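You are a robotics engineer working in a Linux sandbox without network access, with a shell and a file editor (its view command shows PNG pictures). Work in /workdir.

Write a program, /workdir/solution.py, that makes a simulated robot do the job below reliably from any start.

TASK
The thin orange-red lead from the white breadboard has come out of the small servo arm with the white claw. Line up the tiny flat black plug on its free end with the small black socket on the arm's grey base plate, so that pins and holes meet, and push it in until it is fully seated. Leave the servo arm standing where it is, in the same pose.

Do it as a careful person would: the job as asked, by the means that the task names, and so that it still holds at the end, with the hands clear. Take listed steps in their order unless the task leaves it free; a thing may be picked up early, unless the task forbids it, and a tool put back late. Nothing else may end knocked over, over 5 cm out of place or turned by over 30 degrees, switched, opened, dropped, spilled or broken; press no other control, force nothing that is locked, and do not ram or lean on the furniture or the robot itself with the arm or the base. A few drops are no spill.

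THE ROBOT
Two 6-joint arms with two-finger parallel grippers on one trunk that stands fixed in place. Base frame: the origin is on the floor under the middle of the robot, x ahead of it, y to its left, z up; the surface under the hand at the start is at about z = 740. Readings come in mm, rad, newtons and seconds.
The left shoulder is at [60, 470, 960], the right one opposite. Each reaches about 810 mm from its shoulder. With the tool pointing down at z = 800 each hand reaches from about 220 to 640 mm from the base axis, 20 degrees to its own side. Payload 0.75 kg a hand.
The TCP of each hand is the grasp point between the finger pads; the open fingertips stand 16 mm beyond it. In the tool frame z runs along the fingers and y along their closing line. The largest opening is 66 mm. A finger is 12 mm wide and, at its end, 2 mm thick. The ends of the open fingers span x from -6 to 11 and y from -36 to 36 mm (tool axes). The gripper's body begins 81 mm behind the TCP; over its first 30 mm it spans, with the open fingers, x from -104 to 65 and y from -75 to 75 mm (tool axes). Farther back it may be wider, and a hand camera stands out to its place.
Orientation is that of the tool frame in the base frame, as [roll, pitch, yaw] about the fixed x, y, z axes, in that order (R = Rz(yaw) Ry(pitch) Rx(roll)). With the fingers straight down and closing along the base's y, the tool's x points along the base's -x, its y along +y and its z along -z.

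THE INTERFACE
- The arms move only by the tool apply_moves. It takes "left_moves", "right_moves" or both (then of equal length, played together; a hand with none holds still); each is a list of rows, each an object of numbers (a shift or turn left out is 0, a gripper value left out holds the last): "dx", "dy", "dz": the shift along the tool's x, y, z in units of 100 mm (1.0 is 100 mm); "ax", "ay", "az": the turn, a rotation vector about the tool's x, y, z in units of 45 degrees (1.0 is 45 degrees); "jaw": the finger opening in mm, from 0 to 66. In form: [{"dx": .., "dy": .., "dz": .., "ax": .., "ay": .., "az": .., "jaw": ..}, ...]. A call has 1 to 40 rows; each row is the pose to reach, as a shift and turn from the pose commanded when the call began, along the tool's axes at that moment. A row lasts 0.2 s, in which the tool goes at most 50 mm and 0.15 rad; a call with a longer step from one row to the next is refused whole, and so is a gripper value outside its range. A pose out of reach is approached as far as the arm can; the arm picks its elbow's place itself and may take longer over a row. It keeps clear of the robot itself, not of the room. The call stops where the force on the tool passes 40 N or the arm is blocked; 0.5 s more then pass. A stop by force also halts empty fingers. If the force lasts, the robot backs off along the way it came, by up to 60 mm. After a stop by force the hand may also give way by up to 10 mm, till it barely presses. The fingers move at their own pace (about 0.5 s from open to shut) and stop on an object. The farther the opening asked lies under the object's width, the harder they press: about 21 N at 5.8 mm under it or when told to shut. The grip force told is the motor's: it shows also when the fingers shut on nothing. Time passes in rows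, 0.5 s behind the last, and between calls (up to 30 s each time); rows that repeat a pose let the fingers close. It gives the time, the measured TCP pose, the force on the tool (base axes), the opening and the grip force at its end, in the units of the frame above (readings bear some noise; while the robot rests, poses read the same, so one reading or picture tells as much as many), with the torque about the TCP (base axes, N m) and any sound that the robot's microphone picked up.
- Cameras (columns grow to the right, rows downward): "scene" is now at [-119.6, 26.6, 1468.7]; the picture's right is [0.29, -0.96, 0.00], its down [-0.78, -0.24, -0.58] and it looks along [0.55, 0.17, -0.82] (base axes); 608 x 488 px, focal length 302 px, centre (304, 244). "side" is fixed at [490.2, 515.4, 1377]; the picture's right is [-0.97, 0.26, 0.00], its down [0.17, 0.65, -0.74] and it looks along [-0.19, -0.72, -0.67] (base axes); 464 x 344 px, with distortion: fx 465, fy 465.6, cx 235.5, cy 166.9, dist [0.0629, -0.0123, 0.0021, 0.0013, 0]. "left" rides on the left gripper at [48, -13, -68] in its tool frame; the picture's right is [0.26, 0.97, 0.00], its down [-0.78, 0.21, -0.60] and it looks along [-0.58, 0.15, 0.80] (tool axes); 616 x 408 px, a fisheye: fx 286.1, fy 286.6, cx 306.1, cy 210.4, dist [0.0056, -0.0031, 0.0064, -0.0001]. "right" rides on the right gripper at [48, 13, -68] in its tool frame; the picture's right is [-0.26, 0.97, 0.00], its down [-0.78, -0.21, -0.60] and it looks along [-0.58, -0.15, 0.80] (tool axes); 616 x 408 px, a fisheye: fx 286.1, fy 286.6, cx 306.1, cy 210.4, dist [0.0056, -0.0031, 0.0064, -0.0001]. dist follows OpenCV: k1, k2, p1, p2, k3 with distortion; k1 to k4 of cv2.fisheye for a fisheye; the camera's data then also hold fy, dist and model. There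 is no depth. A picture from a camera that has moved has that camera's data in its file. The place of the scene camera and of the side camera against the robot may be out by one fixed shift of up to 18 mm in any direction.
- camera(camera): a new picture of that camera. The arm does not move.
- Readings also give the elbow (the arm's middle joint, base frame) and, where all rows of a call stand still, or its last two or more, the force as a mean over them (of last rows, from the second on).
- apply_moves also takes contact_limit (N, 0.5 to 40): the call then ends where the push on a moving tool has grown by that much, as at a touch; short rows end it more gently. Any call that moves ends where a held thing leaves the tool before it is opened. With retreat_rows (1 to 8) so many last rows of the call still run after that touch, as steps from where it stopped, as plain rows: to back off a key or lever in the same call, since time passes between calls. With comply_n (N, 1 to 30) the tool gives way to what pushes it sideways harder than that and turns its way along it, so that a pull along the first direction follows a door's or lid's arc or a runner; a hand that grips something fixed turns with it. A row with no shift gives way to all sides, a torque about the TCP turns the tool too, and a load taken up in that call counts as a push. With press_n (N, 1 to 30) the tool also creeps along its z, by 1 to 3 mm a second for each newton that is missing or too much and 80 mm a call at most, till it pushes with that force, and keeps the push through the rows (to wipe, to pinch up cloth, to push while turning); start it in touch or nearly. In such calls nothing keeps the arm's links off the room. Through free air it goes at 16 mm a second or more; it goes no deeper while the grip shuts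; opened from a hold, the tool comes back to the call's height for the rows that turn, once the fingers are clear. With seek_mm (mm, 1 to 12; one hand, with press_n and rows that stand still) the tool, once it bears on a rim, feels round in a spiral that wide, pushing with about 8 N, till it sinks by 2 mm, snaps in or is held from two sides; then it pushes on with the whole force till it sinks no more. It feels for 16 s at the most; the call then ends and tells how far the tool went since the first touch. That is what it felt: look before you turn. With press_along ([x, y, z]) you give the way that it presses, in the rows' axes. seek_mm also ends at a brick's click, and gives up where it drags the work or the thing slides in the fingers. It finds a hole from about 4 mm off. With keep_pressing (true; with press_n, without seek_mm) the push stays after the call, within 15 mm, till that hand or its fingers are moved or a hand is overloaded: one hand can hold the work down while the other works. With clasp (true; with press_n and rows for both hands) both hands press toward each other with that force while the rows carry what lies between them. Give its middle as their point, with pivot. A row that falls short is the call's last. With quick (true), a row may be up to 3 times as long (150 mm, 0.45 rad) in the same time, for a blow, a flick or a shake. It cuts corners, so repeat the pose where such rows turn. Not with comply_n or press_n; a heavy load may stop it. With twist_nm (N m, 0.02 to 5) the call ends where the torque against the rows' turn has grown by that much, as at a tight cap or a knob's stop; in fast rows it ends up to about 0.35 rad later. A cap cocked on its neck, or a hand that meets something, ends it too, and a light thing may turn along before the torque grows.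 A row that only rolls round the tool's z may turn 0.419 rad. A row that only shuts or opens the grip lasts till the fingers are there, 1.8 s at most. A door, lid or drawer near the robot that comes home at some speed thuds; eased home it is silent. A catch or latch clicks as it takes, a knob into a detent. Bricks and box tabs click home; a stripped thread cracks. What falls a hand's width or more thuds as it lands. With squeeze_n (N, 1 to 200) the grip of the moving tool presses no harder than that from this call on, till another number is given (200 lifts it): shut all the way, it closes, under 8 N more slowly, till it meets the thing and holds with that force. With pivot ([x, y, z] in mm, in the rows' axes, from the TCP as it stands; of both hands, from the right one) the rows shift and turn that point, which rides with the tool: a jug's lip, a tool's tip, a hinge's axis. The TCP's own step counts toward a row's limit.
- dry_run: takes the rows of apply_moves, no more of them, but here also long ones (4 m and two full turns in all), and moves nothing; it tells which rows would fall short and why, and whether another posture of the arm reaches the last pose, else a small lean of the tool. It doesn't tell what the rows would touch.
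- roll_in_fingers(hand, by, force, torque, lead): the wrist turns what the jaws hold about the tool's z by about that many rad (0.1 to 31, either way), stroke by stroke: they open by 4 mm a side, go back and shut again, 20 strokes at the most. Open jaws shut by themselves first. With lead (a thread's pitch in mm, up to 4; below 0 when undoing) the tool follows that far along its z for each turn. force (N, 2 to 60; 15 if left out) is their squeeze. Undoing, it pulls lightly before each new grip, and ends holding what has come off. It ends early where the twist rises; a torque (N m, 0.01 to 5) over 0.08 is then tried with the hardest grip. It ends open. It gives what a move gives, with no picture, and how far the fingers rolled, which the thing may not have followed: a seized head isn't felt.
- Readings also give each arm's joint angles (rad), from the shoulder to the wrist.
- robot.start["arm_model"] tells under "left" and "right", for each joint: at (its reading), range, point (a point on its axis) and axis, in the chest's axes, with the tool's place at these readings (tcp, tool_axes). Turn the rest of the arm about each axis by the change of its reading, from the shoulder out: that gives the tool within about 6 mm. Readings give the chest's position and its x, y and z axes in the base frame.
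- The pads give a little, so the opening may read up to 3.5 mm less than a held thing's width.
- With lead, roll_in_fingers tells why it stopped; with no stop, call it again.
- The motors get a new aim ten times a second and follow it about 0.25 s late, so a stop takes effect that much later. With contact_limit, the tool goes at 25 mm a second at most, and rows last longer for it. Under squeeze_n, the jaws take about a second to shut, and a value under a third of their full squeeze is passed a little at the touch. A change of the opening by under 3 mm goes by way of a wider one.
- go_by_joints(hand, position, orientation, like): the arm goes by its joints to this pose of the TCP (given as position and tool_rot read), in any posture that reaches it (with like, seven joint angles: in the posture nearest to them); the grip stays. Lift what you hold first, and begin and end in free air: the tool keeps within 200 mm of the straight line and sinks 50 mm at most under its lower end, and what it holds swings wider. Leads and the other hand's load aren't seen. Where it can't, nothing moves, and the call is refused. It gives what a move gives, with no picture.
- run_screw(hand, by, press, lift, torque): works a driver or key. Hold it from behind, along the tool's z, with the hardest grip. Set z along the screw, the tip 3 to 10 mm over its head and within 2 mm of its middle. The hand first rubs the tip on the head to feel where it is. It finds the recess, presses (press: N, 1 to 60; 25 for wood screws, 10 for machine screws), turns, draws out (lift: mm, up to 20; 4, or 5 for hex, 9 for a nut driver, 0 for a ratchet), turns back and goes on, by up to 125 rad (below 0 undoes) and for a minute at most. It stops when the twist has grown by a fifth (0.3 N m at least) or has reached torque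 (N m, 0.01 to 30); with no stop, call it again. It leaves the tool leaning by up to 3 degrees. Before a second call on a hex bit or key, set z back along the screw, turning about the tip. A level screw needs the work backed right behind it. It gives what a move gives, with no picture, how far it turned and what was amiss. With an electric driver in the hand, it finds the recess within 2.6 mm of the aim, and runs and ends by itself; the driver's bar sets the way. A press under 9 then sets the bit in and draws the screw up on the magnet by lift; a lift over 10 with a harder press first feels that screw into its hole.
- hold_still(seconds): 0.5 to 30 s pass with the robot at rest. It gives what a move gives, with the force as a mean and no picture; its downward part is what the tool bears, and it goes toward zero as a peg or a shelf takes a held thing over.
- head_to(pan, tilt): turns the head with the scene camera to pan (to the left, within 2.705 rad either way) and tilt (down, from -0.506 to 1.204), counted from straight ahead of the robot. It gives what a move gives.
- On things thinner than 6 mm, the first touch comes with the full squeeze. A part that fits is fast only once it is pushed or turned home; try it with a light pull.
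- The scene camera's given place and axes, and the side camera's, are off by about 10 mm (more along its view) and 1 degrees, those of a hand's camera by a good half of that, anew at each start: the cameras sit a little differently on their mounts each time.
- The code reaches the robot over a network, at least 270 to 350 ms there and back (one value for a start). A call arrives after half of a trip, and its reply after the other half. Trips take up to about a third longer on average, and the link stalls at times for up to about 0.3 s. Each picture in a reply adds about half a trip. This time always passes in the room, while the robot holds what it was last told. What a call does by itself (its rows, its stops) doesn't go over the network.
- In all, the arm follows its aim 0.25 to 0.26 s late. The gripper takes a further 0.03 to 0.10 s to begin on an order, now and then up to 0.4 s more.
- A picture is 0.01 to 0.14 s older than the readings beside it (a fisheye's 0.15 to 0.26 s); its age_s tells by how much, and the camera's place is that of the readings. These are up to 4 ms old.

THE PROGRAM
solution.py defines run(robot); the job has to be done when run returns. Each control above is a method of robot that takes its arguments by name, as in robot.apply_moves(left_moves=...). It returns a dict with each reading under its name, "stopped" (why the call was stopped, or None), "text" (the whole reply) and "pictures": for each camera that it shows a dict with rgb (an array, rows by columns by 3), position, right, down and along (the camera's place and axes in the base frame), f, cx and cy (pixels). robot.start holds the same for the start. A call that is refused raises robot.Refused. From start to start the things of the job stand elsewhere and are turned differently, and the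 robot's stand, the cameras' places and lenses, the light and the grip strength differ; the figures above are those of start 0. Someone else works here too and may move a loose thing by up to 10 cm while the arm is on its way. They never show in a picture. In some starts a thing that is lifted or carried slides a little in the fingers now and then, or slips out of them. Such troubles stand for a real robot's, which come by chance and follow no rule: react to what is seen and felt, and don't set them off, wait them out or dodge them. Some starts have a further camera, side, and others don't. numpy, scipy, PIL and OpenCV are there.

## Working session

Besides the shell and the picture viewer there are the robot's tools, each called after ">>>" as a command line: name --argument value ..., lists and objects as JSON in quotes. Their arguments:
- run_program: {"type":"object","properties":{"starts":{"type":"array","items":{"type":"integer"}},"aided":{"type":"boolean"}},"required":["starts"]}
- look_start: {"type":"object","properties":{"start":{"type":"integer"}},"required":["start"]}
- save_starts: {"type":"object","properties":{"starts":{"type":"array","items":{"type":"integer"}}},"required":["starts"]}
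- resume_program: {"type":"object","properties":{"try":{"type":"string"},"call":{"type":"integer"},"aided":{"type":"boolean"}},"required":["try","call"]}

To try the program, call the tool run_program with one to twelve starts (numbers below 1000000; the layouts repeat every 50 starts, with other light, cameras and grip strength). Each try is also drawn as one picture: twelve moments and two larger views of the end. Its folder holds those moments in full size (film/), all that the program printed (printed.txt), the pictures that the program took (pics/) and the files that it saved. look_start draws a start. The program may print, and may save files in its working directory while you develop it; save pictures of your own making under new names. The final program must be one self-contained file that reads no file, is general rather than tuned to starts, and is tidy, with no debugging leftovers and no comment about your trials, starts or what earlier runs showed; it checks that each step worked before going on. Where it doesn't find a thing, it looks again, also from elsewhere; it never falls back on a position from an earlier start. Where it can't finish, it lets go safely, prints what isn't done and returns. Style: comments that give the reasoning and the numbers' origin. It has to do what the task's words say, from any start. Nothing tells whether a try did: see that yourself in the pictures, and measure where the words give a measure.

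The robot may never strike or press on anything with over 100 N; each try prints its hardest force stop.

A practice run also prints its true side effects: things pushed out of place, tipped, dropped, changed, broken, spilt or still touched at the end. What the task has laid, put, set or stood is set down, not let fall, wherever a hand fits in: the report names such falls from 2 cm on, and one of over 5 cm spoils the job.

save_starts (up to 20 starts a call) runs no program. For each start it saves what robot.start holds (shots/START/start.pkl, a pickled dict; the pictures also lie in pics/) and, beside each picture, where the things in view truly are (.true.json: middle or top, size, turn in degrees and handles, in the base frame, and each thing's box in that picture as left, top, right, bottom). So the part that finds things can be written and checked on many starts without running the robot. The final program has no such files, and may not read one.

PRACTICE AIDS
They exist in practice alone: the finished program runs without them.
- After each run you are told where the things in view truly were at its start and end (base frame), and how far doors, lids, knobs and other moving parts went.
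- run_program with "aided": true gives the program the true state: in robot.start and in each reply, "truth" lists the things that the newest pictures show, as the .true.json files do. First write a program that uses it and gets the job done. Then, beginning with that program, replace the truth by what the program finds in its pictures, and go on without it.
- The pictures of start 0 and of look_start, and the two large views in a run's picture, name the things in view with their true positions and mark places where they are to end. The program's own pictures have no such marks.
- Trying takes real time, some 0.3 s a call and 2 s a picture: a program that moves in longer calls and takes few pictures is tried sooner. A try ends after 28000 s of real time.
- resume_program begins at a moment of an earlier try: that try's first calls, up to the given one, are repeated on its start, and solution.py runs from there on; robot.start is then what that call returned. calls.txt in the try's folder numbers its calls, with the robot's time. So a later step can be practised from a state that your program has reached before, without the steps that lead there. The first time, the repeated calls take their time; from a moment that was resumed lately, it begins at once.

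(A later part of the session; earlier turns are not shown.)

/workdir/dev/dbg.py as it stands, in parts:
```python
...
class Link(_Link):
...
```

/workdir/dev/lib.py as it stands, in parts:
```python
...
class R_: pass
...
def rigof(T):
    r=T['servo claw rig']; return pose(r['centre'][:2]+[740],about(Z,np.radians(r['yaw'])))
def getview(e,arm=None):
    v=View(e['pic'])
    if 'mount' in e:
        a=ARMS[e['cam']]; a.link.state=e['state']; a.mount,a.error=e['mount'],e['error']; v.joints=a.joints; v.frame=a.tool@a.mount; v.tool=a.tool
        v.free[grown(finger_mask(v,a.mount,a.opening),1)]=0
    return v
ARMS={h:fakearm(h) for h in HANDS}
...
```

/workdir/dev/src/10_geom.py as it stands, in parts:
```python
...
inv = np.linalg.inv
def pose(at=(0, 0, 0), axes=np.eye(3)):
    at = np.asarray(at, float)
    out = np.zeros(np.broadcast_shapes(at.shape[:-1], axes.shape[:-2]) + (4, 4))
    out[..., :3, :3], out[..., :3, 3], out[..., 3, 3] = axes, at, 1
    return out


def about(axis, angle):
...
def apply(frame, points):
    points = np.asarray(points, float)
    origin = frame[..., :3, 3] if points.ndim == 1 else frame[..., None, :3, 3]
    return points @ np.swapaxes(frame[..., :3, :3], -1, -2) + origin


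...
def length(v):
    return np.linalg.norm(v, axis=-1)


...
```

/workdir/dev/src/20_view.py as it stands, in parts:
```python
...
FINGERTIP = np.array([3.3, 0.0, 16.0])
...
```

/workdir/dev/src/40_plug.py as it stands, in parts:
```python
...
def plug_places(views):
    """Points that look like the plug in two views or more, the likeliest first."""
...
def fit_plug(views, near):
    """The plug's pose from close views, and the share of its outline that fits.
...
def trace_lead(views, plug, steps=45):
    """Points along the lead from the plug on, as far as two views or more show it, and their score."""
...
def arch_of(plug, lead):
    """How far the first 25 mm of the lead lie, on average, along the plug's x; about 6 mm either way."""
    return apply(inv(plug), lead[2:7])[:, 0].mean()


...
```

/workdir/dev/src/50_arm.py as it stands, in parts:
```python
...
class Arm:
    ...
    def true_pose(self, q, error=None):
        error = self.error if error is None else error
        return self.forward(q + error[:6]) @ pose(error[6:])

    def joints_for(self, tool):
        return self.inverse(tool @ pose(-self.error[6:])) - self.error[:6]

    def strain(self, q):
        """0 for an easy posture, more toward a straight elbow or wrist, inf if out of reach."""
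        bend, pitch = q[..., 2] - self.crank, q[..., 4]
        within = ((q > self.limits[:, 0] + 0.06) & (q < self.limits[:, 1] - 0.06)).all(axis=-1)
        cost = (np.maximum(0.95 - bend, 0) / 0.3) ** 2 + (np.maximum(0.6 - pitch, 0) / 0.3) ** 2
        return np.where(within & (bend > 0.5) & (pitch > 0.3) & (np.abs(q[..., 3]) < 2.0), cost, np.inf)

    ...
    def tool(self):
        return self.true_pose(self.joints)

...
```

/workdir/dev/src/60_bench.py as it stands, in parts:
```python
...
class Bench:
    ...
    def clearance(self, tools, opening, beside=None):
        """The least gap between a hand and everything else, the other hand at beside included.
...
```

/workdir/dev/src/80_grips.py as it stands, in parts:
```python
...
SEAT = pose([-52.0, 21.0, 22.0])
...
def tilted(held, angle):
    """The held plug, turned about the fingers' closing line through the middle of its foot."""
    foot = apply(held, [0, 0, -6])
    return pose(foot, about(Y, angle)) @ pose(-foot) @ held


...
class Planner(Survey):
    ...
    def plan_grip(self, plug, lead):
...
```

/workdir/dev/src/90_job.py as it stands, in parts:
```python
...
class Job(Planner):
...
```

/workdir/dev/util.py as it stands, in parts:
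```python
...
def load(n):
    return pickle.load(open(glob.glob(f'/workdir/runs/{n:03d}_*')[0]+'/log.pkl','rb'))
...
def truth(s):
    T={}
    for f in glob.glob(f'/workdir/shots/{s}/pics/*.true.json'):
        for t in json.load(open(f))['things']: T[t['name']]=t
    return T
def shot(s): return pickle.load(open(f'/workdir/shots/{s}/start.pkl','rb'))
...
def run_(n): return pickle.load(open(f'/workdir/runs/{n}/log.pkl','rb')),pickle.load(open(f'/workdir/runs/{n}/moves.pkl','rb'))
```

>>> run_program --starts '[51]'

```text
start 51: the program ran to its end; ended at 448 s after 214 calls; force stops 0; side effects: none; picture: runs/034_start51/film.png
truly, at the start (base frame, mm): servo lead rig plug middle [390.0, 66.0, 746.0], turned -50.0 degrees; servo claw rig middle [406.0, -114.0, 765.0], turned -22.0 degrees; claw turntable middle [405.0, -117.0, 815.0], turned to -0.0 degrees (shut -75.0, open 75.0); claw boom middle [446.0, -140.0, 826.0], turned to -0.0 degrees (shut -25.0, open 50.0); pan knob middle [524.0, 269.0, 769.0], turned to 0.0 degrees (shut -150.0, open 150.0); roll knob middle [544.0, 244.0, 769.0], turned to -0.0 degrees (shut -150.0, open 150.0); servo lead middle [572.0, 186.0, 763.0]; claw knob middle [583.0, 194.0, 769.0], turned to 0.0 degrees (shut -150.0, open 150.0); claw wrist middle [497.0, -157.0, 815.0], turned to 0.0 degrees (shut -75.0, open 75.0); knob board middle [572.0, 237.0, 760.0], turned -52.0 degrees; claw finger middle [528.0, -183.0, 828.0], turned to 17.5 degrees (shut 0.0, open 35.0); claw thumb middle [542.0, -147.0, 828.0], turned to 17.5 degrees (shut 0.0, open 35.0); crocodile clip middle [600.0, 312.0, 800.0], turned -142.0 degrees; claw wire middle [616.0, 294.0, 798.0]; roll wire middle [603.0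, 316.0, 793.0]; pan wire middle [605.0, 315.0, 794.0]
truly, at the end (base frame, mm): servo lead rig plug middle [365.0, -75.0, 762.0], turned -23.0 degrees; servo claw rig middle [406.0, -114.0, 765.0], turned -22.0 degrees; crocodile clip middle [585.0, 290.0, 800.0], turned -154.0 degrees; stripboard middle [525.0, -645.0, 748.0], turned -84.0 degrees; pan wire middle [590.0, 292.0, 794.0]; claw wire middle [597.0, 269.0, 798.0]; claw finger middle [528.0, -183.0, 828.0], turned to 17.5 degrees (shut 0.0, open 35.0); claw boom middle [446.0, -140.0, 826.0], turned to -0.1 degrees (shut -25.0, open 50.0); knob board middle [542.0, 223.0, 760.0], turned -64.0 degrees; tilt wire middle [626.0, 248.0, 801.0]; claw wrist middle [497.0, -157.0, 815.0], turned to 0.0 degrees (shut -75.0, open 75.0); pliers middle [607.0, -666.0, 748.0], turned -94.0 degrees; weight disc middle [649.0, 313.0, 768.0], turned -102.0 degrees; breadboard middle [669.0, 280.0, 806.0], turned -154.0 degrees; claw turntable middle [405.0, -117.0, 815.0], turned to 0.0 degrees (shut -75.0, open 75.0); fibreboard base plate middle [682.0, 400.0, 742.0], turned -113.0 degrees
truly, parts that move: claw turntable turns from -75 (shut) to 75 (open) degrees: -0 at the start, -0 to -0 on the way, 0 at the end; claw boom turns from -25 (shut) to 50 (open) degrees: -0 at the start, -0.1 to -0 on the way, -0.1 at the end; pan knob turns from -150 (shut) to 150 (open) degrees: 0 at the start, 0 to 0 on the way, -0 at the end; roll knob turns from -150 (shut) to 150 (open) degrees: -0 at the start, -0 to -0 on the way, -0 at the end; claw knob turns from -150 (shut) to 150 (open) degrees: 0 at the start, 0 to 0 on the way, -0 at the end; claw wrist turns from -75 (shut) to 75 (open) degrees: 0 at the start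, 0 to 0 on the way, 0 at the end; claw finger turns from 0 (shut) to 35 (open) degrees: 17.5 at the start, 17.5 to 17.5 on the way, 17.5 at the end; claw thumb turns from 0 (shut) to 35 (open) degrees: 17.5 at the start, 17.5 to 17.5 on the way, 17.5 at the end
the fingers have missed the lead
the fingers have missed the lead
the fingers have missed the lead
the fingers are 0.0 mm apart, not on the plug as planned
the fingers are 0.0 mm apart, not on the plug as planned
the plug is not where it was seen
```

```bash
cd /workdir/dev; cat > /tmp/a.py <<'E'
from lib import *
for name,ns in (('033_start57',(51,75,99,119,139)),('033_start50',(49,71)),('033_start55',(50,))):
    L,M=run_(name)
    for n in ns:
        print(name,n)
        for m in M:
            if n-4<=m['n']<=n+2:
                a=ARMS[m['hand']]; e=[x for x in L if x['cam']==m['hand'] and x['n']<=m['n']][-1]; a.error=e['error']
                T=a.true_pose(m['q']); p=m['truth']['servo lead rig plug']
                print('  ',m['n'],m['tag'],apply(T,FINGERTIP).round(1),'z',T[:3,2].round(2),'w',m['w'],m['F'],p['centre'],p['yaw'],p['tilt'])
E
PYTHONPATH=. python /tmp/a.py; cat ../runs/034_start51/calls.txt | sed -n 35,75p | cut -c1-220
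```

```text
35 80.4 s camera
36 84.1 s apply_moves
37 84.4 s camera
38 90.6 s apply_moves
39 90.9 s camera
40 109.8 s apply_moves
41 110.8 s apply_moves
42 111.2 s camera
43 112.4 s apply_moves
44 113.4 s apply_moves
45 114.5 s apply_moves
46 115.5 s apply_moves
47 116.5 s apply_moves
48 117.5 s apply_moves
49 119.5 s apply_moves
50 121.7 s apply_moves
51 124.3 s apply_moves
52 124.7 s camera
53 126.3 s apply_moves
54 128.1 s apply_moves
55 128.4 s camera
56 132.1 s apply_moves
57 132.4 s camera
58 140.1 s apply_moves
59 140.4 s camera
60 160.2 s apply_moves
61 161.4 s apply_moves
62 161.7 s camera
63 162.9 s apply_moves
64 163.9 s apply_moves
65 165.0 s apply_moves
66 166.0 s apply_moves
67 167.0 s apply_moves
68 168.0 s apply_moves
69 170.0 s apply_moves
70 172.1 s apply_moves
71 174.8 s apply_moves
72 175.1 s camera
73 176.7 s apply_moves
74 178.5 s apply_moves
75 178.8 s cameraTraceback (most recent call last):
  File "/tmp/a.py", line 1, in <module>
    from lib import *
  File "/workdir/dev/lib.py", line 2, in <module>
    from util import *
  File "/workdir/dev/util.py", line 2, in <module>
    import pickle,glob,json,numpy as np,cv2
ModuleNotFoundError: No module named 'cv2'
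```

View /workdir/runs/034_start51/film.png

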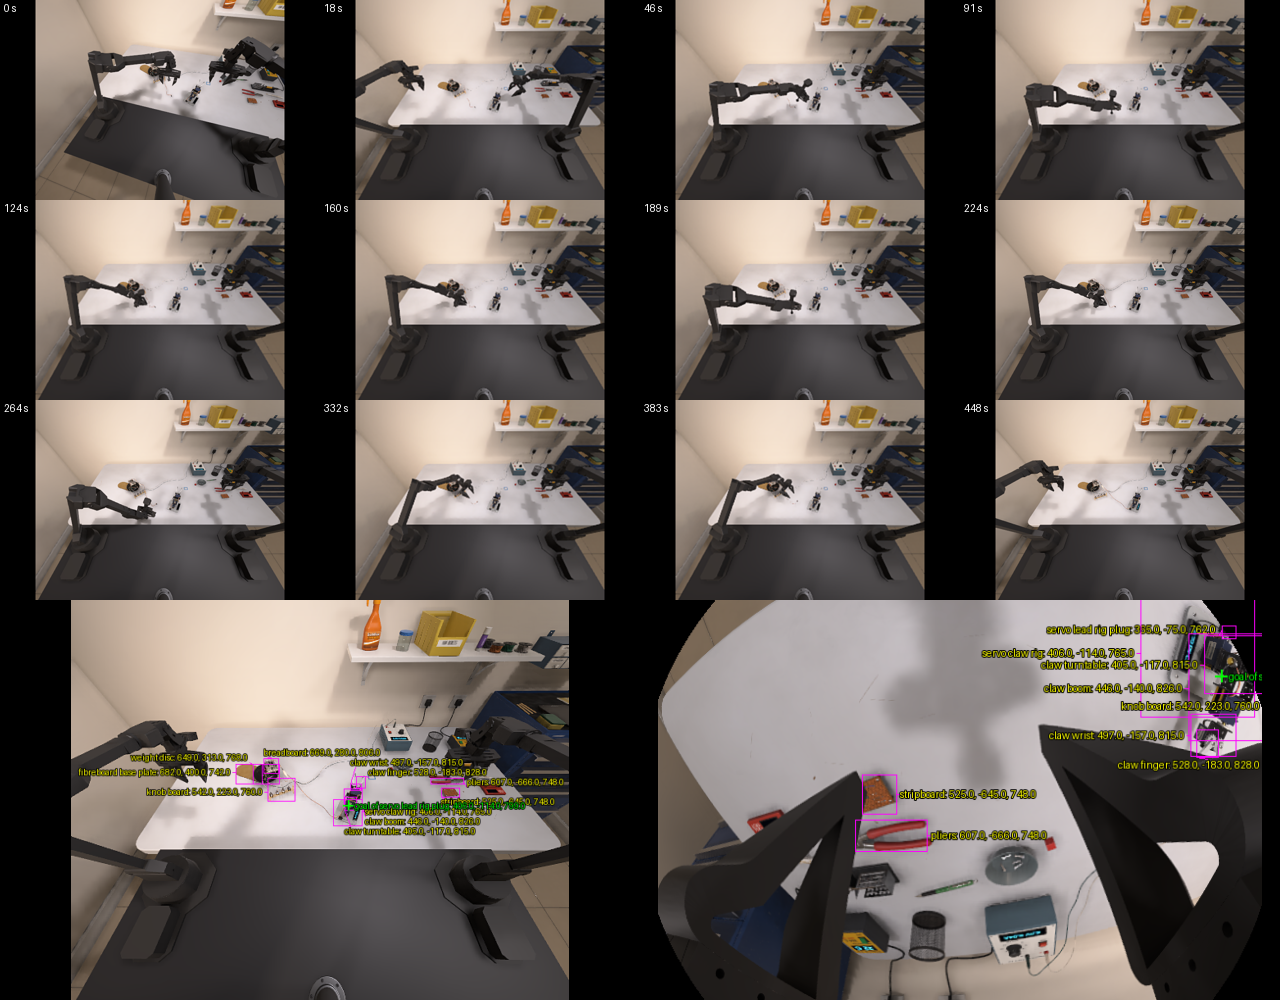

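```bash
cd /workdir/dev; echo $PYTHONPATH; cp /tmp/a.py a_.py; python a_.py
```

```text
033_start57 51
   47 creep [529.3 177.  757.4] z [ 0.49 -0.1  -0.87] w 15.7 [-13.4, 8.4, 6.9] [501.0, 182.0, 746.0] -157.0 0
   48 creep [531.5 176.7 755. ] z [ 0.49 -0.1  -0.87] w 15.7 [-12.8, 10.4, 4.5] [501.0, 182.0, 746.0] -157.0 0
   49 creep [532.6 175.5 753.3] z [ 0.49 -0.1  -0.87] w 15.7 [-7.1, 4.9, 4.5] [501.0, 182.0, 746.0] -157.0 0
   50 creep [532.6 175.6 753.2] z [ 0.49 -0.1  -0.87] w 15.7 [11.2, -7.5, -9.7] [501.0, 182.0, 746.0] -157.0 0
   51 grip [532.  175.9 753.4] z [ 0.49 -0.1  -0.87] w 0.8 [10.9, -9.7, -4.2] [501.0, 184.0, 746.0] -165.0 3
   52 follow [531.6 175.8 757.6] z [ 0.48 -0.1  -0.87] w 0.8 [8.3, -5.3, -9.7] [501.0, 187.0, 750.0] -168.0 10
   53 follow [577.   19.4 758.6] z [ 0.38 -0.32 -0.87] w 0.7 [-26.5, 23.4, 5.3] [551.0, 40.0, 751.0] 167.0 10
033_start57 75
   71 creep [579.4  47.4 745.3] z [ 0.42 -0.26 -0.87] w 16.0 [-23.4, 19.7, 5.3] [527.0, 42.0, 746.0] -134.0 2
   72 creep [582.   45.2 745.2] z [ 0.43 -0.26 -0.87] w 15.9 [-15.7, 13.9, 7.1] [527.0, 42.0, 746.0] -134.0 2
   73 creep [583.2  44.5 745.2] z [ 0.43 -0.27 -0.86] w 16.0 [-2.3, 2.5, 5.3] [527.0, 42.0, 746.0] -134.0 2
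   74 creep [583.   44.5 745.1] z [ 0.43 -0.27 -0.86] w 16.1 [-16.8, 14.2, 6.2] [527.0, 42.0, 746.0] -134.0 2
   75 grip [582.6  44.4 745. ] z [ 0.43 -0.27 -0.86] w 0.8 [5.3, -4.8, 7.8] [529.0, 57.0, 747.0] -146.0 13
   76 follow [581.3  44.4 746.6] z [ 0.42 -0.27 -0.87] w 0.8 [15.6, -15.2, -10.9] [528.0, 57.0, 747.0] -147.0 14
   77 follow [567.7 139.9 745.3] z [ 0.5  -0.03 -0.87] w 0.7 [18.1, -15.6, -9.1] [515.0, 125.0, 746.0] -122.0 1
033_start57 99
   95 creep [535.5 141.2 758.8] z [ 0.49 -0.1  -0.87] w 15.6 [-14.0, 11.1, 6.1] [511.0, 137.0, 746.0] -140.0 1
   96 creep [537.8 140.6 755.6] z [ 0.49 -0.1  -0.87] w 15.6 [-13.4, 9.9, 5.8] [511.0, 137.0, 746.0] -140.0 1
   97 creep [537.9 141.4 753.9] z [ 0.49 -0.1  -0.87] w 15.6 [-14.3, 9.9, 5.9] [511.0, 137.0, 746.0] -140.0 1
   98 creep [538.6 139.9 755.1] z [ 0.49 -0.1  -0.87] w 15.6 [-6.2, 6.3, -3.9] [511.0, 137.0, 746.0] -140.0 1
   99 grip [539.8 139.2 756.5] z [ 0.49 -0.11 -0.86] w 0.1 [-5.2, 3.1, 0.1] [512.0, 150.0, 747.0] -172.0 7
   100 grip [540.6 139.  757.2] z [ 0.49 -0.11 -0.86] w 10.1 [2.2, -1.7, -2.1] [512.0, 148.0, 746.0] -163.0 2
   101 follow [515.4 144.2 804.1] z [ 0.5  -0.1  -0.86] w 10.1 [14.6, -11.9, -8.1] [512.0, 148.0, 746.0] -159.0 2
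033_start57 119
   115 creep [533.9 144.  765.4] z [ 0.48 -0.14 -0.87] w 15.6 [-12.9, 10.1, 5.5] [512.0, 148.0, 746.0] -159.0 1
   116 creep [535.3 143.4 762.2] z [ 0.48 -0.14 -0.87] w 15.6 [-13.5, 10.4, 7.1] [512.0, 148.0, 746.0] -159.0 1
   117 creep [536.1 143.6 759.9] z [ 0.48 -0.14 -0.87] w 15.6 [-13.5, 10.1, 7.1] [512.0, 148.0, 746.0] -159.0 1
   118 creep [537.  143.5 759.5] z [ 0.48 -0.15 -0.87] w 15.6 [15.6, -13.3, -8.0] [512.0, 148.0, 746.0] -159.0 1
   119 grip [536.5 143.5 759.5] z [ 0.48 -0.15 -0.87] w 0.5 [9.9, -9.0, -2.4] [512.0, 155.0, 746.0] -176.0 2
   120 grip [537.5 144.3 760.5] z [ 0.48 -0.15 -0.86] w 10.5 [11.2, -9.0, -7.7] [513.0, 155.0, 746.0] -168.0 0
   121 follow [512.1 151.6 807.2] z [ 0.48 -0.15 -0.86] w 10.5 [12.6, -8.9, -8.0] [513.0, 155.0, 746.0] -167.0 0
033_start57 139
   135 creep [541.9 145.7 759.1] z [ 0.5  -0.03 -0.87] w 15.5 [-14.1, 10.9, 6.0] [513.0, 155.0, 746.0] -167.0 0
   136 creep [543.  144.9 756.1] z [ 0.5  -0.03 -0.87] w 15.5 [-13.6, 11.8, 6.6] [513.0, 155.0, 746.0] -167.0 0
   137 creep [544.1 145.  753.7] z [ 0.5  -0.03 -0.87] w 15.5 [-13.8, 10.7, 7.0] [513.0, 155.0, 746.0] -167.0 0
   138 creep [544.9 144.5 754.2] z [ 0.5  -0.03 -0.86] w 15.5 [12.2, -10.3, -6.7] [513.0, 155.0, 746.0] -167.0 0
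   139 grip [544.4 144.1 754.4] z [ 0.5  -0.04 -0.87] w 1.0 [7.0, -7.4, -1.4] [512.0, 151.0, 747.0] -163.0 10
   140 follow [543.3 145.1 757.8] z [ 0.49 -0.03 -0.87] w 1.0 [11.6, -10.7, -7.6] [514.0, 152.0, 748.0] -160.0 12
   141 follow [577.5  19.8 757.7] z [ 0.42 -0.27 -0.87] w 1.0 [-25.2, 24.9, 4.4] [550.0, 35.0, 749.0] 177.0 11
033_start50 49
   45 creep [498.5  72.1 760. ] z [-0.07 -0.5  -0.87] w 15.7 [-15.1, 10.1, 5.5] [517.0, 95.0, 746.0] 14.0 1
   46 creep [498.1  69.3 757.6] z [-0.06 -0.49 -0.87] w 15.7 [-11.9, 9.0, 6.1] [517.0, 95.0, 746.0] 14.0 1
   47 creep [497.9  68.  754.5] z [-0.07 -0.5  -0.86] w 15.7 [-18.1, 11.4, 3.7] [517.0, 95.0, 746.0] 14.0 1
   48 creep [496.7  69.7 753.6] z [-0.07 -0.49 -0.87] w 15.7 [20.5, -11.9, -8.8] [517.0, 95.0, 746.0] 14.0 1
   49 grip [496.9  70.2 754.4] z [-0.07 -0.49 -0.87] w 0.5 [8.7, -5.7, -2.4] [511.0, 101.0, 746.0] 35.0 2
   50 grip [496.7  69.7 755.3] z [-0.07 -0.49 -0.87] w 10.6 [19.2, -12.5, -7.1] [510.0, 101.0, 746.0] 29.0 4
   51 follow [500.1  96.  803.2] z [-0.06 -0.49 -0.87] w 10.6 [17.8, -10.4, -7.5] [510.0, 101.0, 746.0] 29.0 4
033_start50 71
   67 creep [498.   65.8 754.2] z [ 0.   -0.5  -0.87] w 15.5 [-6.7, 5.4, 4.2] [510.0, 100.0, 746.0] 29.0 4
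   68 creep [496.7  64.3 751.9] z [-0.   -0.5  -0.87] w 15.5 [-12.6, 10.5, 6.6] [509.0, 100.0, 746.0] 29.0 4
   69 creep [497.6  64.1 750.3] z [ 0.   -0.5  -0.87] w 15.5 [-15.2, 10.7, 4.9] [509.0, 100.0, 746.0] 29.0 4
   70 creep [497.8  63.8 749.5] z [ 0.   -0.5  -0.87] w 15.5 [12.0, -7.7, -3.9] [509.0, 100.0, 746.0] 29.0 4
   71 grip [496.3  63.8 748.7] z [-0.   -0.5  -0.87] w 1.0 [1.3, -2.2, 1.2] [510.0, 101.0, 746.0] 32.0 3
   72 follow [495.5  64.6 751.7] z [-0.01 -0.49 -0.87] w 1.0 [10.4, -7.5, -9.5] [507.0, 101.0, 746.0] 32.0 6
   73 follow [381.5 196.5 754.1] z [ 0.   -0.5  -0.87] w 1.0 [11.4, -5.7, -8.8] [390.0, 232.0, 747.0] 33.0 9
033_start55 50
   46 creep [373.7  48.1 760.7] z [ 0.15 -0.69 -0.71] w 15.9 [-7.0, 9.7, 7.6] [381.0, 77.0, 746.0] 31.0 3
   47 creep [373.9  45.1 759.5] z [ 0.16 -0.69 -0.71] w 15.9 [-6.8, 9.4, 6.4] [381.0, 77.0, 746.0] 32.0 3
   48 creep [373.7  43.9 757.5] z [ 0.15 -0.69 -0.71] w 15.9 [-6.3, 9.1, 6.8] [381.0, 77.0, 746.0] 32.0 3
   49 creep [373.5  43.1 757.7] z [ 0.15 -0.69 -0.71] w 15.9 [-3.8, 4.9, 1.4] [381.0, 77.0, 746.0] 32.0 3
   50 grip [374.1  42.7 758.5] z [ 0.16 -0.69 -0.71] w 1.2 [-0.9, 1.8, 1.7] [379.0, 80.0, 747.0] 58.0 14
   51 follow [373.9  42.5 761.6] z [ 0.15 -0.69 -0.71] w 1.2 [8.0, -7.5, -11.5] [372.0, 77.0, 747.0] 56.0 9
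   52 follow [534.1 -16.4 760.3] z [ 0.15 -0.69 -0.71] w 1.2 [-20.1, 14.0, 6.4] [526.0, 20.0, 748.0] 63.0 21
```

```bash
cd /workdir/dev; ls ../runs/034_start51/pics | tr '\n' ' '; cat mont.py; cat vp.py; grep -n camera ../runs/034_start51/calls.txt | awk '{print $1}' | cut -d: -f2 | tr '\n' ' '
```

```text
000_left.json 000_left.png 000_right.json 000_right.png 000_scene.json 000_scene.png 000_side.json 000_side.png 005_scene.json 005_scene.png 007_right.json 007_right.png 010_right.json 010_right.png 014_right.json 014_right.png 016_right.json 016_right.png 021_right.json 021_right.png 025_left.json 025_left.png 028_left.json 028_left.png 032_left.json 032_left.png 035_left.json 035_left.png 037_left.json 037_left.png 041_left.json 041_left.png 044_left.json 044_left.png 046_left.json 046_left.png 049_left.json 049_left.png 052_left.json 052_left.png 056_scene.json 056_scene.png 068_scene.json 068_scene.png 071_left.json 071_left.png 074_left.json 074_left.png 077_left.json 077_left.png 081_scene.json 081_scene.png 092_scene.json 092_scene.png 095_left.json 095_left.png 097_left.json 097_left.png 100_left.json 100_left.png 104_scene.json 104_scene.png 115_scene.json 115_scene.png 118_left.json 118_left.png 120_left.json 120_left.png 123_left.json 123_left.png 126_scene.json 126_scene.png 127_left.json 127_left.png 129_left.json 129_left.png 131_left.json 131_left.png 143_scene.json 143_scene.png 146_left.json 146_left.png 148_left.json 148_left.png 151_left.json 151_left.png 153_left.json 153_left.png 157_scene.json 157_scene.png 158_left.json 158_left.png 160_left.json 160_left.png 162_left.json 162_left.png 174_scene.json 174_scene.png 177_left.json 177_left.png 179_left.json 179_left.png 181_left.json 181_left.png 184_left.json 184_left.png 189_scene.json 189_scene.png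 190_right.json 190_right.png 192_right.json 192_right.png 194_right.json 194_right.png 196_scene.json 196_scene.png 200_left.json 200_left.png 202_left.json 202_left.png 205_left.json 205_left.png 208_scene.json 208_scene.png 209_left.json 209_left.png 211_left.json 211_left.png 213_left.json 213_left.png 222_left.json 222_left.png 223_scene.json 223_scene.png 225_left.json 225_left.png 229_left.json 229_left.png 245_left.json 245_left.png import sys,cv2,numpy as np,glob
def mont(ims,cols,out='/tmp/m.png',labels=None):
    h=max(i.shape[0] for i in ims);w=max(i.shape[1] for i in ims)
    rows=(len(ims)+cols-1)//cols
    M=np.zeros((rows*h,cols*w,3),np.uint8)
    for k,i in enumerate(ims):
        if i.ndim==2:i=cv2.cvtColor(i,cv2.COLOR_GRAY2BGR)
        M[k//cols*h:k//cols*h+i.shape[0],k%cols*w:k%cols*w+i.shape[1]]=i
        if labels: cv2.putText(M,str(labels[k]),(k%cols*w+3,k//cols*h+14),0,0.5,(0,255,255),1)
    cv2.imwrite(out,M)
if __name__=='__main__':
    cols=int(sys.argv[1]);a=sys.argv[2:];crop=None
    if a[0].startswith('c:'): crop=[float(x) for x in a[0][2:].split(',')];a=a[1:]
    ims=[cv2.imread(f) for f in a]
    if crop:
        x0,y0,x1,y1=map(int,crop[:4]);ims=[cv2.resize(i[y0:y1,x0:x1],None,fx=crop[4],fy=crop[4],interpolation=cv2.INTER_CUBIC) for i in ims]
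        if len(crop)>5: ims=[(255*(i/255.)**crop[5]).astype(np.uint8) for i in ims]
    mont(ims,cols,labels=[f.split('/')[-3][-8:]+' '+f.split('/')[-1][:-4] if f.count('/')>1 else f for f in a])
from lib import *
# strips of the pick and in-hand pictures: vp.py run [run...]
rows=[]
for n in sys.argv[1:]:
    L,M=run_(n); ims=[]
    for e in L:
        if e['tag'] in('pick','sight_held','sight_socket'):
            v=getview(e); p=e['truth']['servo lead rig plug']; c=v.pixels(apply(inv(e['mount']),FINGERTIP))
            im=show(v,k=1.6,crop=(int(c[0])-75,int(c[1])-115,int(c[0])+75,int(c[1])+35),g=0.55)
            cv2.putText(im,f"{e['n']} {np.array(p['centre'],int)} y{p['yaw']:.0f} t{p['tilt']}",(2,12),0,0.4,(255,0,0),1); ims.append(im)
    ims=ims[:12]; ims+=[0*ims[0]]*(-len(ims)%6); rows+=[np.hstack(ims[i:i+6]) for i in range(0,len(ims),6)]
cv2.imwrite('/tmp/a.png',np.vstack(rows))
4 6 8 11 13 16 19 21 24 26 28 31 33 35 37 39 42 52 55 57 59 62 72 75 77 79 82 92 95 97 99 102 103 105 107 118 121 123 125 127 130 131 133 135 146 149 151 153 155 159 160 162 164 166 170 172 174 177 178 180 182 191 192 194 198 213 
```

```bash
cd /workdir/runs/034_start51/pics; python /workdir/dev/mont.py 3 c:0,0,616,408,0.7,0.7 123_left.png 127_left.png 131_left.png 153_left.png 158_left.png 162_left.png 184_left.png 190_right.png 194_right.png 205_left.png 213_left.png 222_left.png
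```

```text
(no output)
```

View /tmp/m.png

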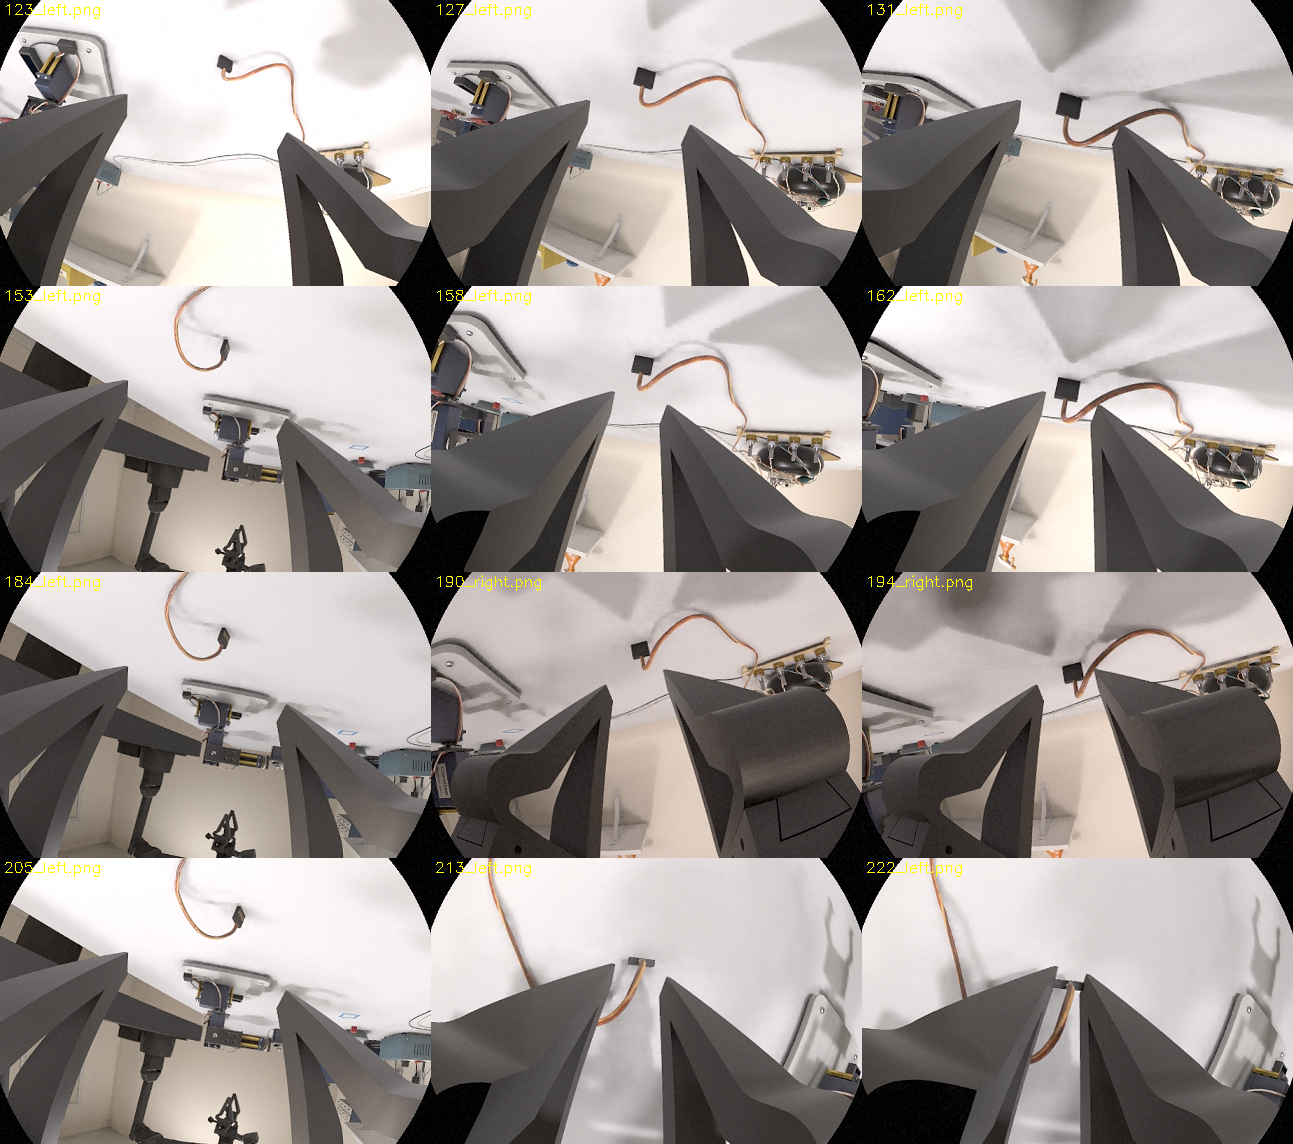

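```bash
cd /workdir/dev; for s in 50 65; do grep -E "held|seat|socket|hover" ../runs/033_start$s/detail.txt | cut -c1-170; done; cat t_plan.py; python - <<'E'
from lib import *
for s in range(20):
    T=truth(s); 
    try:
        rig=rigof(T); d=T.get('weight disc',{}).get('centre'); p=T['servo lead rig plug']
        print(s,rig[:2,3],T['servo claw rig']['yaw'],d,None if d is None else round(length(apply(rig,SEAT[:3,3])[:2]-d[:2])),p['centre'],p['yaw'],p['tilt'])
    except Exception as e: print(s,e)
E
```

```text
103 held 2.1 [ 0.64  0.14 -0.23] [-0.35 -2.39  0.26] 0.95
103 held [399.7 225.1 763.6] yaw 28 tilt 5 TRUE [398.0, 224.0, 765.0] inrig [ -99.  -211.5   25. ] yaw 29.0 tilt 4
135 held 2.1 [ 1.31  0.13 -0.86] [ 0.44 -3.03  0.29] 0.9583333333333334
135 held [397.  225.3 763.1] yaw 27 tilt 6 TRUE [395.0, 225.0, 764.0] inrig [ -96.8 -213.9   24. ] yaw 28.0 tilt 4
167 held 1.9 [-1.71 -0.01  0.08] [-0.39 -0.43 -0.07] 0.9
167 held [396.2 224.1 763. ] yaw 59 tilt 16 TRUE [393.0, 225.0, 761.0] inrig [ -95.1 -214.8   21. ] yaw 60.0 tilt 15
168 seat 2.525260891292445 [-0.31  0.02 -0.01  0.   -3.   -6.  ]
170 held 1.9 [-0.12 -0.03  0.48] [-0.17 -0.66 -0.18] 0.6923076923076923
170 held [455.6  52.8 765.3] yaw 171 tilt 13 TRUE [455.0, 50.0, 764.0] inrig [-64.5 -31.7  24. ] yaw 170.0 tilt 10
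170 seat 2.2702262739428427 [-0.31  0.02 -0.01  0.   -3.   -6.  ]
173 socket [ 0.31 -0.15 -0.87] [ 0.58 -0.6   0.28] 0.8627450980392157
173 hover [-59.1  21.2  32.3] yaw -6 tilt 3 TRUE [477.0, 0.0, 770.0] inrig [-59.5  22.7  30. ] yaw -157.0 tilt 4
80 held 0.9 [ 1.16 -0.08  1.12] [ 0.33  1.43 -0.  ] 0.28
111 held 2.2 [-1.51 -0.08  0.37] [ 0.19  1.28 -0.16] 0.9444444444444444
111 held [330.4 119.3 760.3] yaw -59 tilt 19 TRUE [331.0, 120.0, 760.0] inrig [-153.5 -188.1   20. ] yaw -56.0 tilt 18
143 held 2.2 [ 1.94 -0.09  1.87] [-0.12 14.08 -0.42] 0.9523809523809523
143 held [331.1 118.  760.8] yaw -32 tilt 17 TRUE [331.0, 117.0, 760.0] inrig [-150.6 -187.4   20. ] yaw -34.0 tilt 21
176 held 2.5 [-1.77 -0.05  0.17] [-0.26 -1.97 -0.29] 0.9473684210526315
176 held [329.  112.3 759.1] yaw -17 tilt 19 TRUE [330.0, 114.0, 759.0] inrig [-147.5 -187.6   19. ] yaw -15.0 tilt 18
177 seat 1.9819932810832581 [ 0.  0.  0.  0.  0. -6.]
179 held 2.2 [-0.09  0.01  0.04] [-0.12 -1.39 -0.01] 0.9444444444444444
179 held [505.2 -23.3 767.9] yaw -111 tilt 1 TRUE [507.0, -23.0, 768.0] inrig [-61.   18.9  28. ] yaw -112.0 tilt 4
179 seat 2.0641544215436354 [ 0.  0.  0.  0.  0. -6.]
182 socket [ 0.88 -0.36  0.16] [-0.22  0.02 -0.1 ] 0.7669902912621359
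182 hover [-61.1  16.5  25.2] yaw -6 tilt 1 TRUE [505.0, -23.0, 765.0] inrig [-60.4  16.9  25. ] yaw -112.0 tilt 2
from lib import *
import time
S={0:(414,-9,-151,517,95,15),1:(406,-114,-22,390,66,-50),2:(391,-72,-109,413,40,-84),3:(468,-194,42,422,-70,41),4:(445,-194,-107,376,93,7),5:(359,-158,98,381,77,31),6:(475,-115,-103,341,33,133),7:(433,1,112,501,182,-157),8:(448,-88,-63,435,144,71),9:(523,-168,-73,397,-14,-20),10:(441,-59,-17,408,172,26),11:(465,-59,40,419,208,49),12:(369,-105,75,411,97,-97),13:(459,-60,-50,334,-57,102),14:(396,-113,-87,416,80,-91),15:(473,-77,-105,320,96,-55),16:(386,-99,29,416,111,-100),17:(447,-98,-148,347,-22,-37),19:(405,-70,-175,457,115,85)}
def lead_of(run):
    k=pickle.load(open(f'/workdir/runs/{run}/s.pkl','rb'))['k']; l=apply(inv(k['plug']),k['lead'])
    return l*[-np.sign(l[6,0]),np.sign(l[15,1]),1]
CURL,STRAIGHT=lead_of('023_start5'),lead_of('024_start7')
r=R_(); r.start=shot(7); DISCS={s:np.array(truth(s)['knob board']['centre'][:2])+76 if 'knob board' in truth(s) else np.array([650,310]) for s in S}
def setup(s,disc,cls=None):
    B=(cls or Planner)(Link(r)); B.rig=on_bench([s[0],s[1],np.radians(s[2])]); B.controller=on_bench([*disc,0])
    plug=pose([s[3],s[4],746],about(Z,np.radians(s[5]))); e=apply(inv(plug),B.controller[:3,3])
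    return B,plug,apply(plug,(CURL if e[0]>0 else STRAIGHT)*[1,np.sign(e[1]),1])
def desc(g,plug):
    if g.arm is None: return 'none'
    z=g.tool[:3,2]; return f"{g.cost:.1f} {g.arm.hand} w{g.width:.0f} lean {np.degrees(np.arcsin(-g.tool[2,0])):.0f} open {g.opening:.0f}"
def trial(i,s,disc):
    B,plug,lead=setup(s,disc); t=time.time(); g=B.plan_grip(plug,lead); o=f"{i} d{length((B.rig@SEAT-B.controller)[:3,3]):.0f} {desc(g,plug)}"; c=g.cost
    if g.cost>2.5:
        B.at_rest=(plug,lead); d=B.plan_drag(lead)
        if d.cost+1.2<g.cost:
            sh=apply(d.end,FINGERTIP)-apply(d.start,FINGERTIP); a=B.controller[:3,3]; sw=wrapped(bearing(plug[:3,3]+sh-a)-bearing(plug[:3,3]-a))
            M=pose(plug[:3,3]+sh,about(Z,.6*sw))@pose(-plug[:3,3]); g=B.plan_grip(M@plug,apply(M,lead)); c=g.cost
            o+=f" | drag {d.cost:.1f} {d.arm.hand} {sh[:2].round()} -> {desc(g,plug)}"
    return c,o+f" {time.time()-t:.0f}s"
if __name__=='__main__':
    if len(sys.argv)==1:
        for i,s in S.items(): print(trial(i,s,DISCS[i])[1])
    else:
        rng=np.random.default_rng(1); K=list(S); C=[]
        while len(C)<int(sys.argv[1]):
            a,b,c=rng.choice(K,3); s=np.r_[np.array(S[a][:2])-DISCS[a]+DISCS[c],rng.uniform(-180,180),np.array(S[b][3:5])-DISCS[b]+DISCS[c],S[b][5]].round()
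            if box_distance(apply(inv(on_bench([*s[:2],np.radians(s[2])])),[[*s[3:5],746]]),boxes([-60,-55,0,172,55,100]))[0]<45: continue
            cost,o=trial(len(C),s,DISCS[c]); C.append(cost)
            if cost>5.5: print(s.astype(int),o)
        print(np.histogram(C,[0,1,2,3,4,5.5,8,99,np.inf])[0])
0 [414.  -9.] -151.0 None None [517.0, 95.0, 746.0] 15.0 1
1 [ 406. -114.] -22.0 None None [390.0, 66.0, 746.0] -50.0 0
2 [391. -72.] -109.0 None None [413.0, 40.0, 746.0] -84.0 0
3 [ 468. -194.] 42.0 None None [422.0, -70.0, 746.0] 41.0 2
4 [ 445. -194.] -107.0 None None [376.0, 93.0, 746.0] 7.0 3
5 [ 359. -158.] 98.0 None None [381.0, 77.0, 746.0] 31.0 2
6 [ 475. -115.] -103.0 None None [341.0, 33.0, 746.0] 133.0 0
7 [433.   1.] 112.0 None None [501.0, 182.0, 746.0] -157.0 0
8 [448. -88.] -63.0 None None [435.0, 144.0, 746.0] 71.0 0
9 [ 523. -168.] -73.0 [698.0, 263.0, 768.0] 412 [397.0, -14.0, 746.0] -20.0 1
10 [441. -59.] -17.0 None None [408.0, 172.0, 746.0] 26.0 1
11 [465. -59.] 40.0 None None [419.0, 208.0, 746.0] 49.0 0
12 [ 369. -105.] 75.0 None None [411.0, 97.0, 746.0] -97.0 0
13 [459. -60.] -50.0 None None [334.0, -57.0, 747.0] 102.0 8
14 [ 396. -113.] -87.0 None None [416.0, 80.0, 746.0] -91.0 0
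15 [473. -77.] -105.0 None None [320.0, 96.0, 746.0] -55.0 34
16 [386. -99.] 29.0 None None [416.0, 111.0, 746.0] -100.0 1
17 [447. -98.] -148.0 None None [347.0, -22.0, 746.0] -37.0 21
18 'servo lead rig plug'
19 [405. -70.] -175.0 None None [457.0, 115.0, 746.0] 85.0 0
```

```bash
cd /workdir/dev; cat >> lib.py <<'E'
def jobof(name):
    st=pickle.load(open(f'/workdir/runs/{name}/s.pkl','rb')); r=R_(); r.start={**shot(3),**st['start']}; B=Job(Link(r)); B.__dict__.update(st['bench'])
    for A,d in zip(B.arms,st['arms']): A.__dict__.update(d)
    return B
def seen_plug(name,n):
    L,_=run_(name); E=[e for e in L if e['tag']=='view_of' and e['n']<=n][-3:]; V=[getview(e) for e in E]
    t=np.array(E[-1]['truth']['servo lead rig plug']['centre']); pl=min(plug_places(V),key=lambda p:length(p-t))
    plug,share=fit_plug(V,pl); lead,_=trace_lead(V,plug)
    return plug@pose(axes=about(Z,np.pi*(arch_of(plug,lead)>0))),lead,V
def desc(g): return 'none' if g.arm is None else f"{g.cost:.1f} {g.arm.hand} w{g.width:.0f} lean {np.degrees(np.arcsin(-g.tool[2,0])):.0f} open {g.opening:.0f}"
def pp(T): return f"{T[:3,3].round(1)} yaw {np.degrees(np.arctan2(-T[0,1],T[1,1])):.0f} tilt {np.degrees(np.arccos(np.clip(abs(T[2,2]),0,1))):.0f}"
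E
cat > a_.py <<'E'
from lib import *
for name,n in (('033_start50',86),('033_start65',94),('033_start65',126)):
    B=jobof(name); plug,lead,V=seen_plug(name,n); g=B.plan_grip(plug,lead); print(name,pp(plug),desc(g),g.arm.limits.T)
    for a in (-12,-8,-4,0,4,8,12):
      for z in (-6,):
        T=B.rig@SEAT@pose(axes=about(Z,np.radians(z)))@inv(tilted(g.held,np.radians(a))); q=g.arm.joints_for(T); print(a,z,q,'bend',round(q[2]-g.arm.crank,2),g.arm.strain(q),B.clearance(T,7).round(1))
E
python a_.py
```

```text
033_start50 [396.1 232.7 745.2] yaw 29 tilt 3 3.4 left w3 lean -28 open 11 [[-3.05 -1.82  0.03 -3.05 -1.83 -3.05]
 [ 3.05  1.22  3.11  3.05  2.2   3.05]]
-12 -6 [0.75 0.82 1.46 0.95 0.34 1.93] bend 1.26 0.7439915966628604 -1.0
-8 -6 [0.76 0.83 1.39 0.67 0.41 2.21] bend 1.2 0.40502048831658205 -2.0
-4 -6 [0.76 0.84 1.33 0.49 0.5  2.39] bend 1.13 0.11206526882173608 -0.3
0 -6 [0.77 0.87 1.25 0.36 0.6  2.52] bend 1.05 0.0 -2.2
4 -6 [0.78 0.9  1.16 0.27 0.72 2.61] bend 0.96 0.0 -2.1
8 -6 [0.79 0.94 1.06 0.21 0.84 2.67] bend 0.86 0.08731179564886755 0.2
12 -6 [0.8  0.99 0.94 0.16 0.97 2.72] bend 0.74 0.47354399988459817 0.3
033_start65 [340.6 117.2 746.8] yaw -85 tilt 34 4.4 left w3 lean 31 open 19 [[-3.05 -1.82  0.03 -3.05 -1.83 -3.05]
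 [ 3.05  1.22  3.11  3.05  2.2   3.05]]
-12 -6 [ 0.94  1.08  0.84 -0.44  0.79  0.79] bend 0.64 1.0669411278292298 -0.3
-8 -6 [ 0.95  1.04  0.94 -0.56  0.68  0.91] bend 0.75 0.46225469400199076 -1.6
-4 -6 [ 0.97  1.01  1.03 -0.71  0.6   1.06] bend 0.83 0.15237779041808067 -1.0
0 -6 [ 0.98  1.    1.1  -0.89  0.54  1.24] bend 0.91 0.05867158687886659 1.2
4 -6 [ 0.99  0.99  1.16 -1.11  0.51  1.46] bend 0.97 0.09549933827995215 1.2
8 -6 [ 1.    0.99  1.21 -1.33  0.5   1.68] bend 1.02 0.11322348742717406 1.1
12 -6 [ 1.01  0.99  1.25 -1.55  0.52  1.9 ] bend 1.06 0.07681520702297802 1.3
033_start65 [339.6 119.2 747.3] yaw -63 tilt 33 4.1 left w3 lean 41 open 27 [[-3.05 -1.82  0.03 -3.05 -1.83 -3.05]
 [ 3.05  1.22  3.11  3.05  2.2   3.05]]
-12 -6 [ 0.94  1.08  0.84 -0.44  0.79  0.79] bend 0.64 1.0669411278292298 -0.3
-8 -6 [ 0.95  1.04  0.94 -0.56  0.68  0.91] bend 0.75 0.46225469400199076 -1.6
-4 -6 [ 0.97  1.01  1.03 -0.71  0.6   1.06] bend 0.83 0.15237779041808067 -1.0
0 -6 [ 0.98  1.    1.1  -0.89  0.54  1.24] bend 0.91 0.05867158687886659 1.2
4 -6 [ 0.99  0.99  1.16 -1.11  0.51  1.46] bend 0.97 0.09549933827995215 1.2
8 -6 [ 1.    0.99  1.21 -1.33  0.5   1.68] bend 1.02 0.11322348742717406 1.1
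12 -6 [ 1.01  0.99  1.25 -1.55  0.52  1.9 ] bend 1.06 0.07681520702297802 1.3
```

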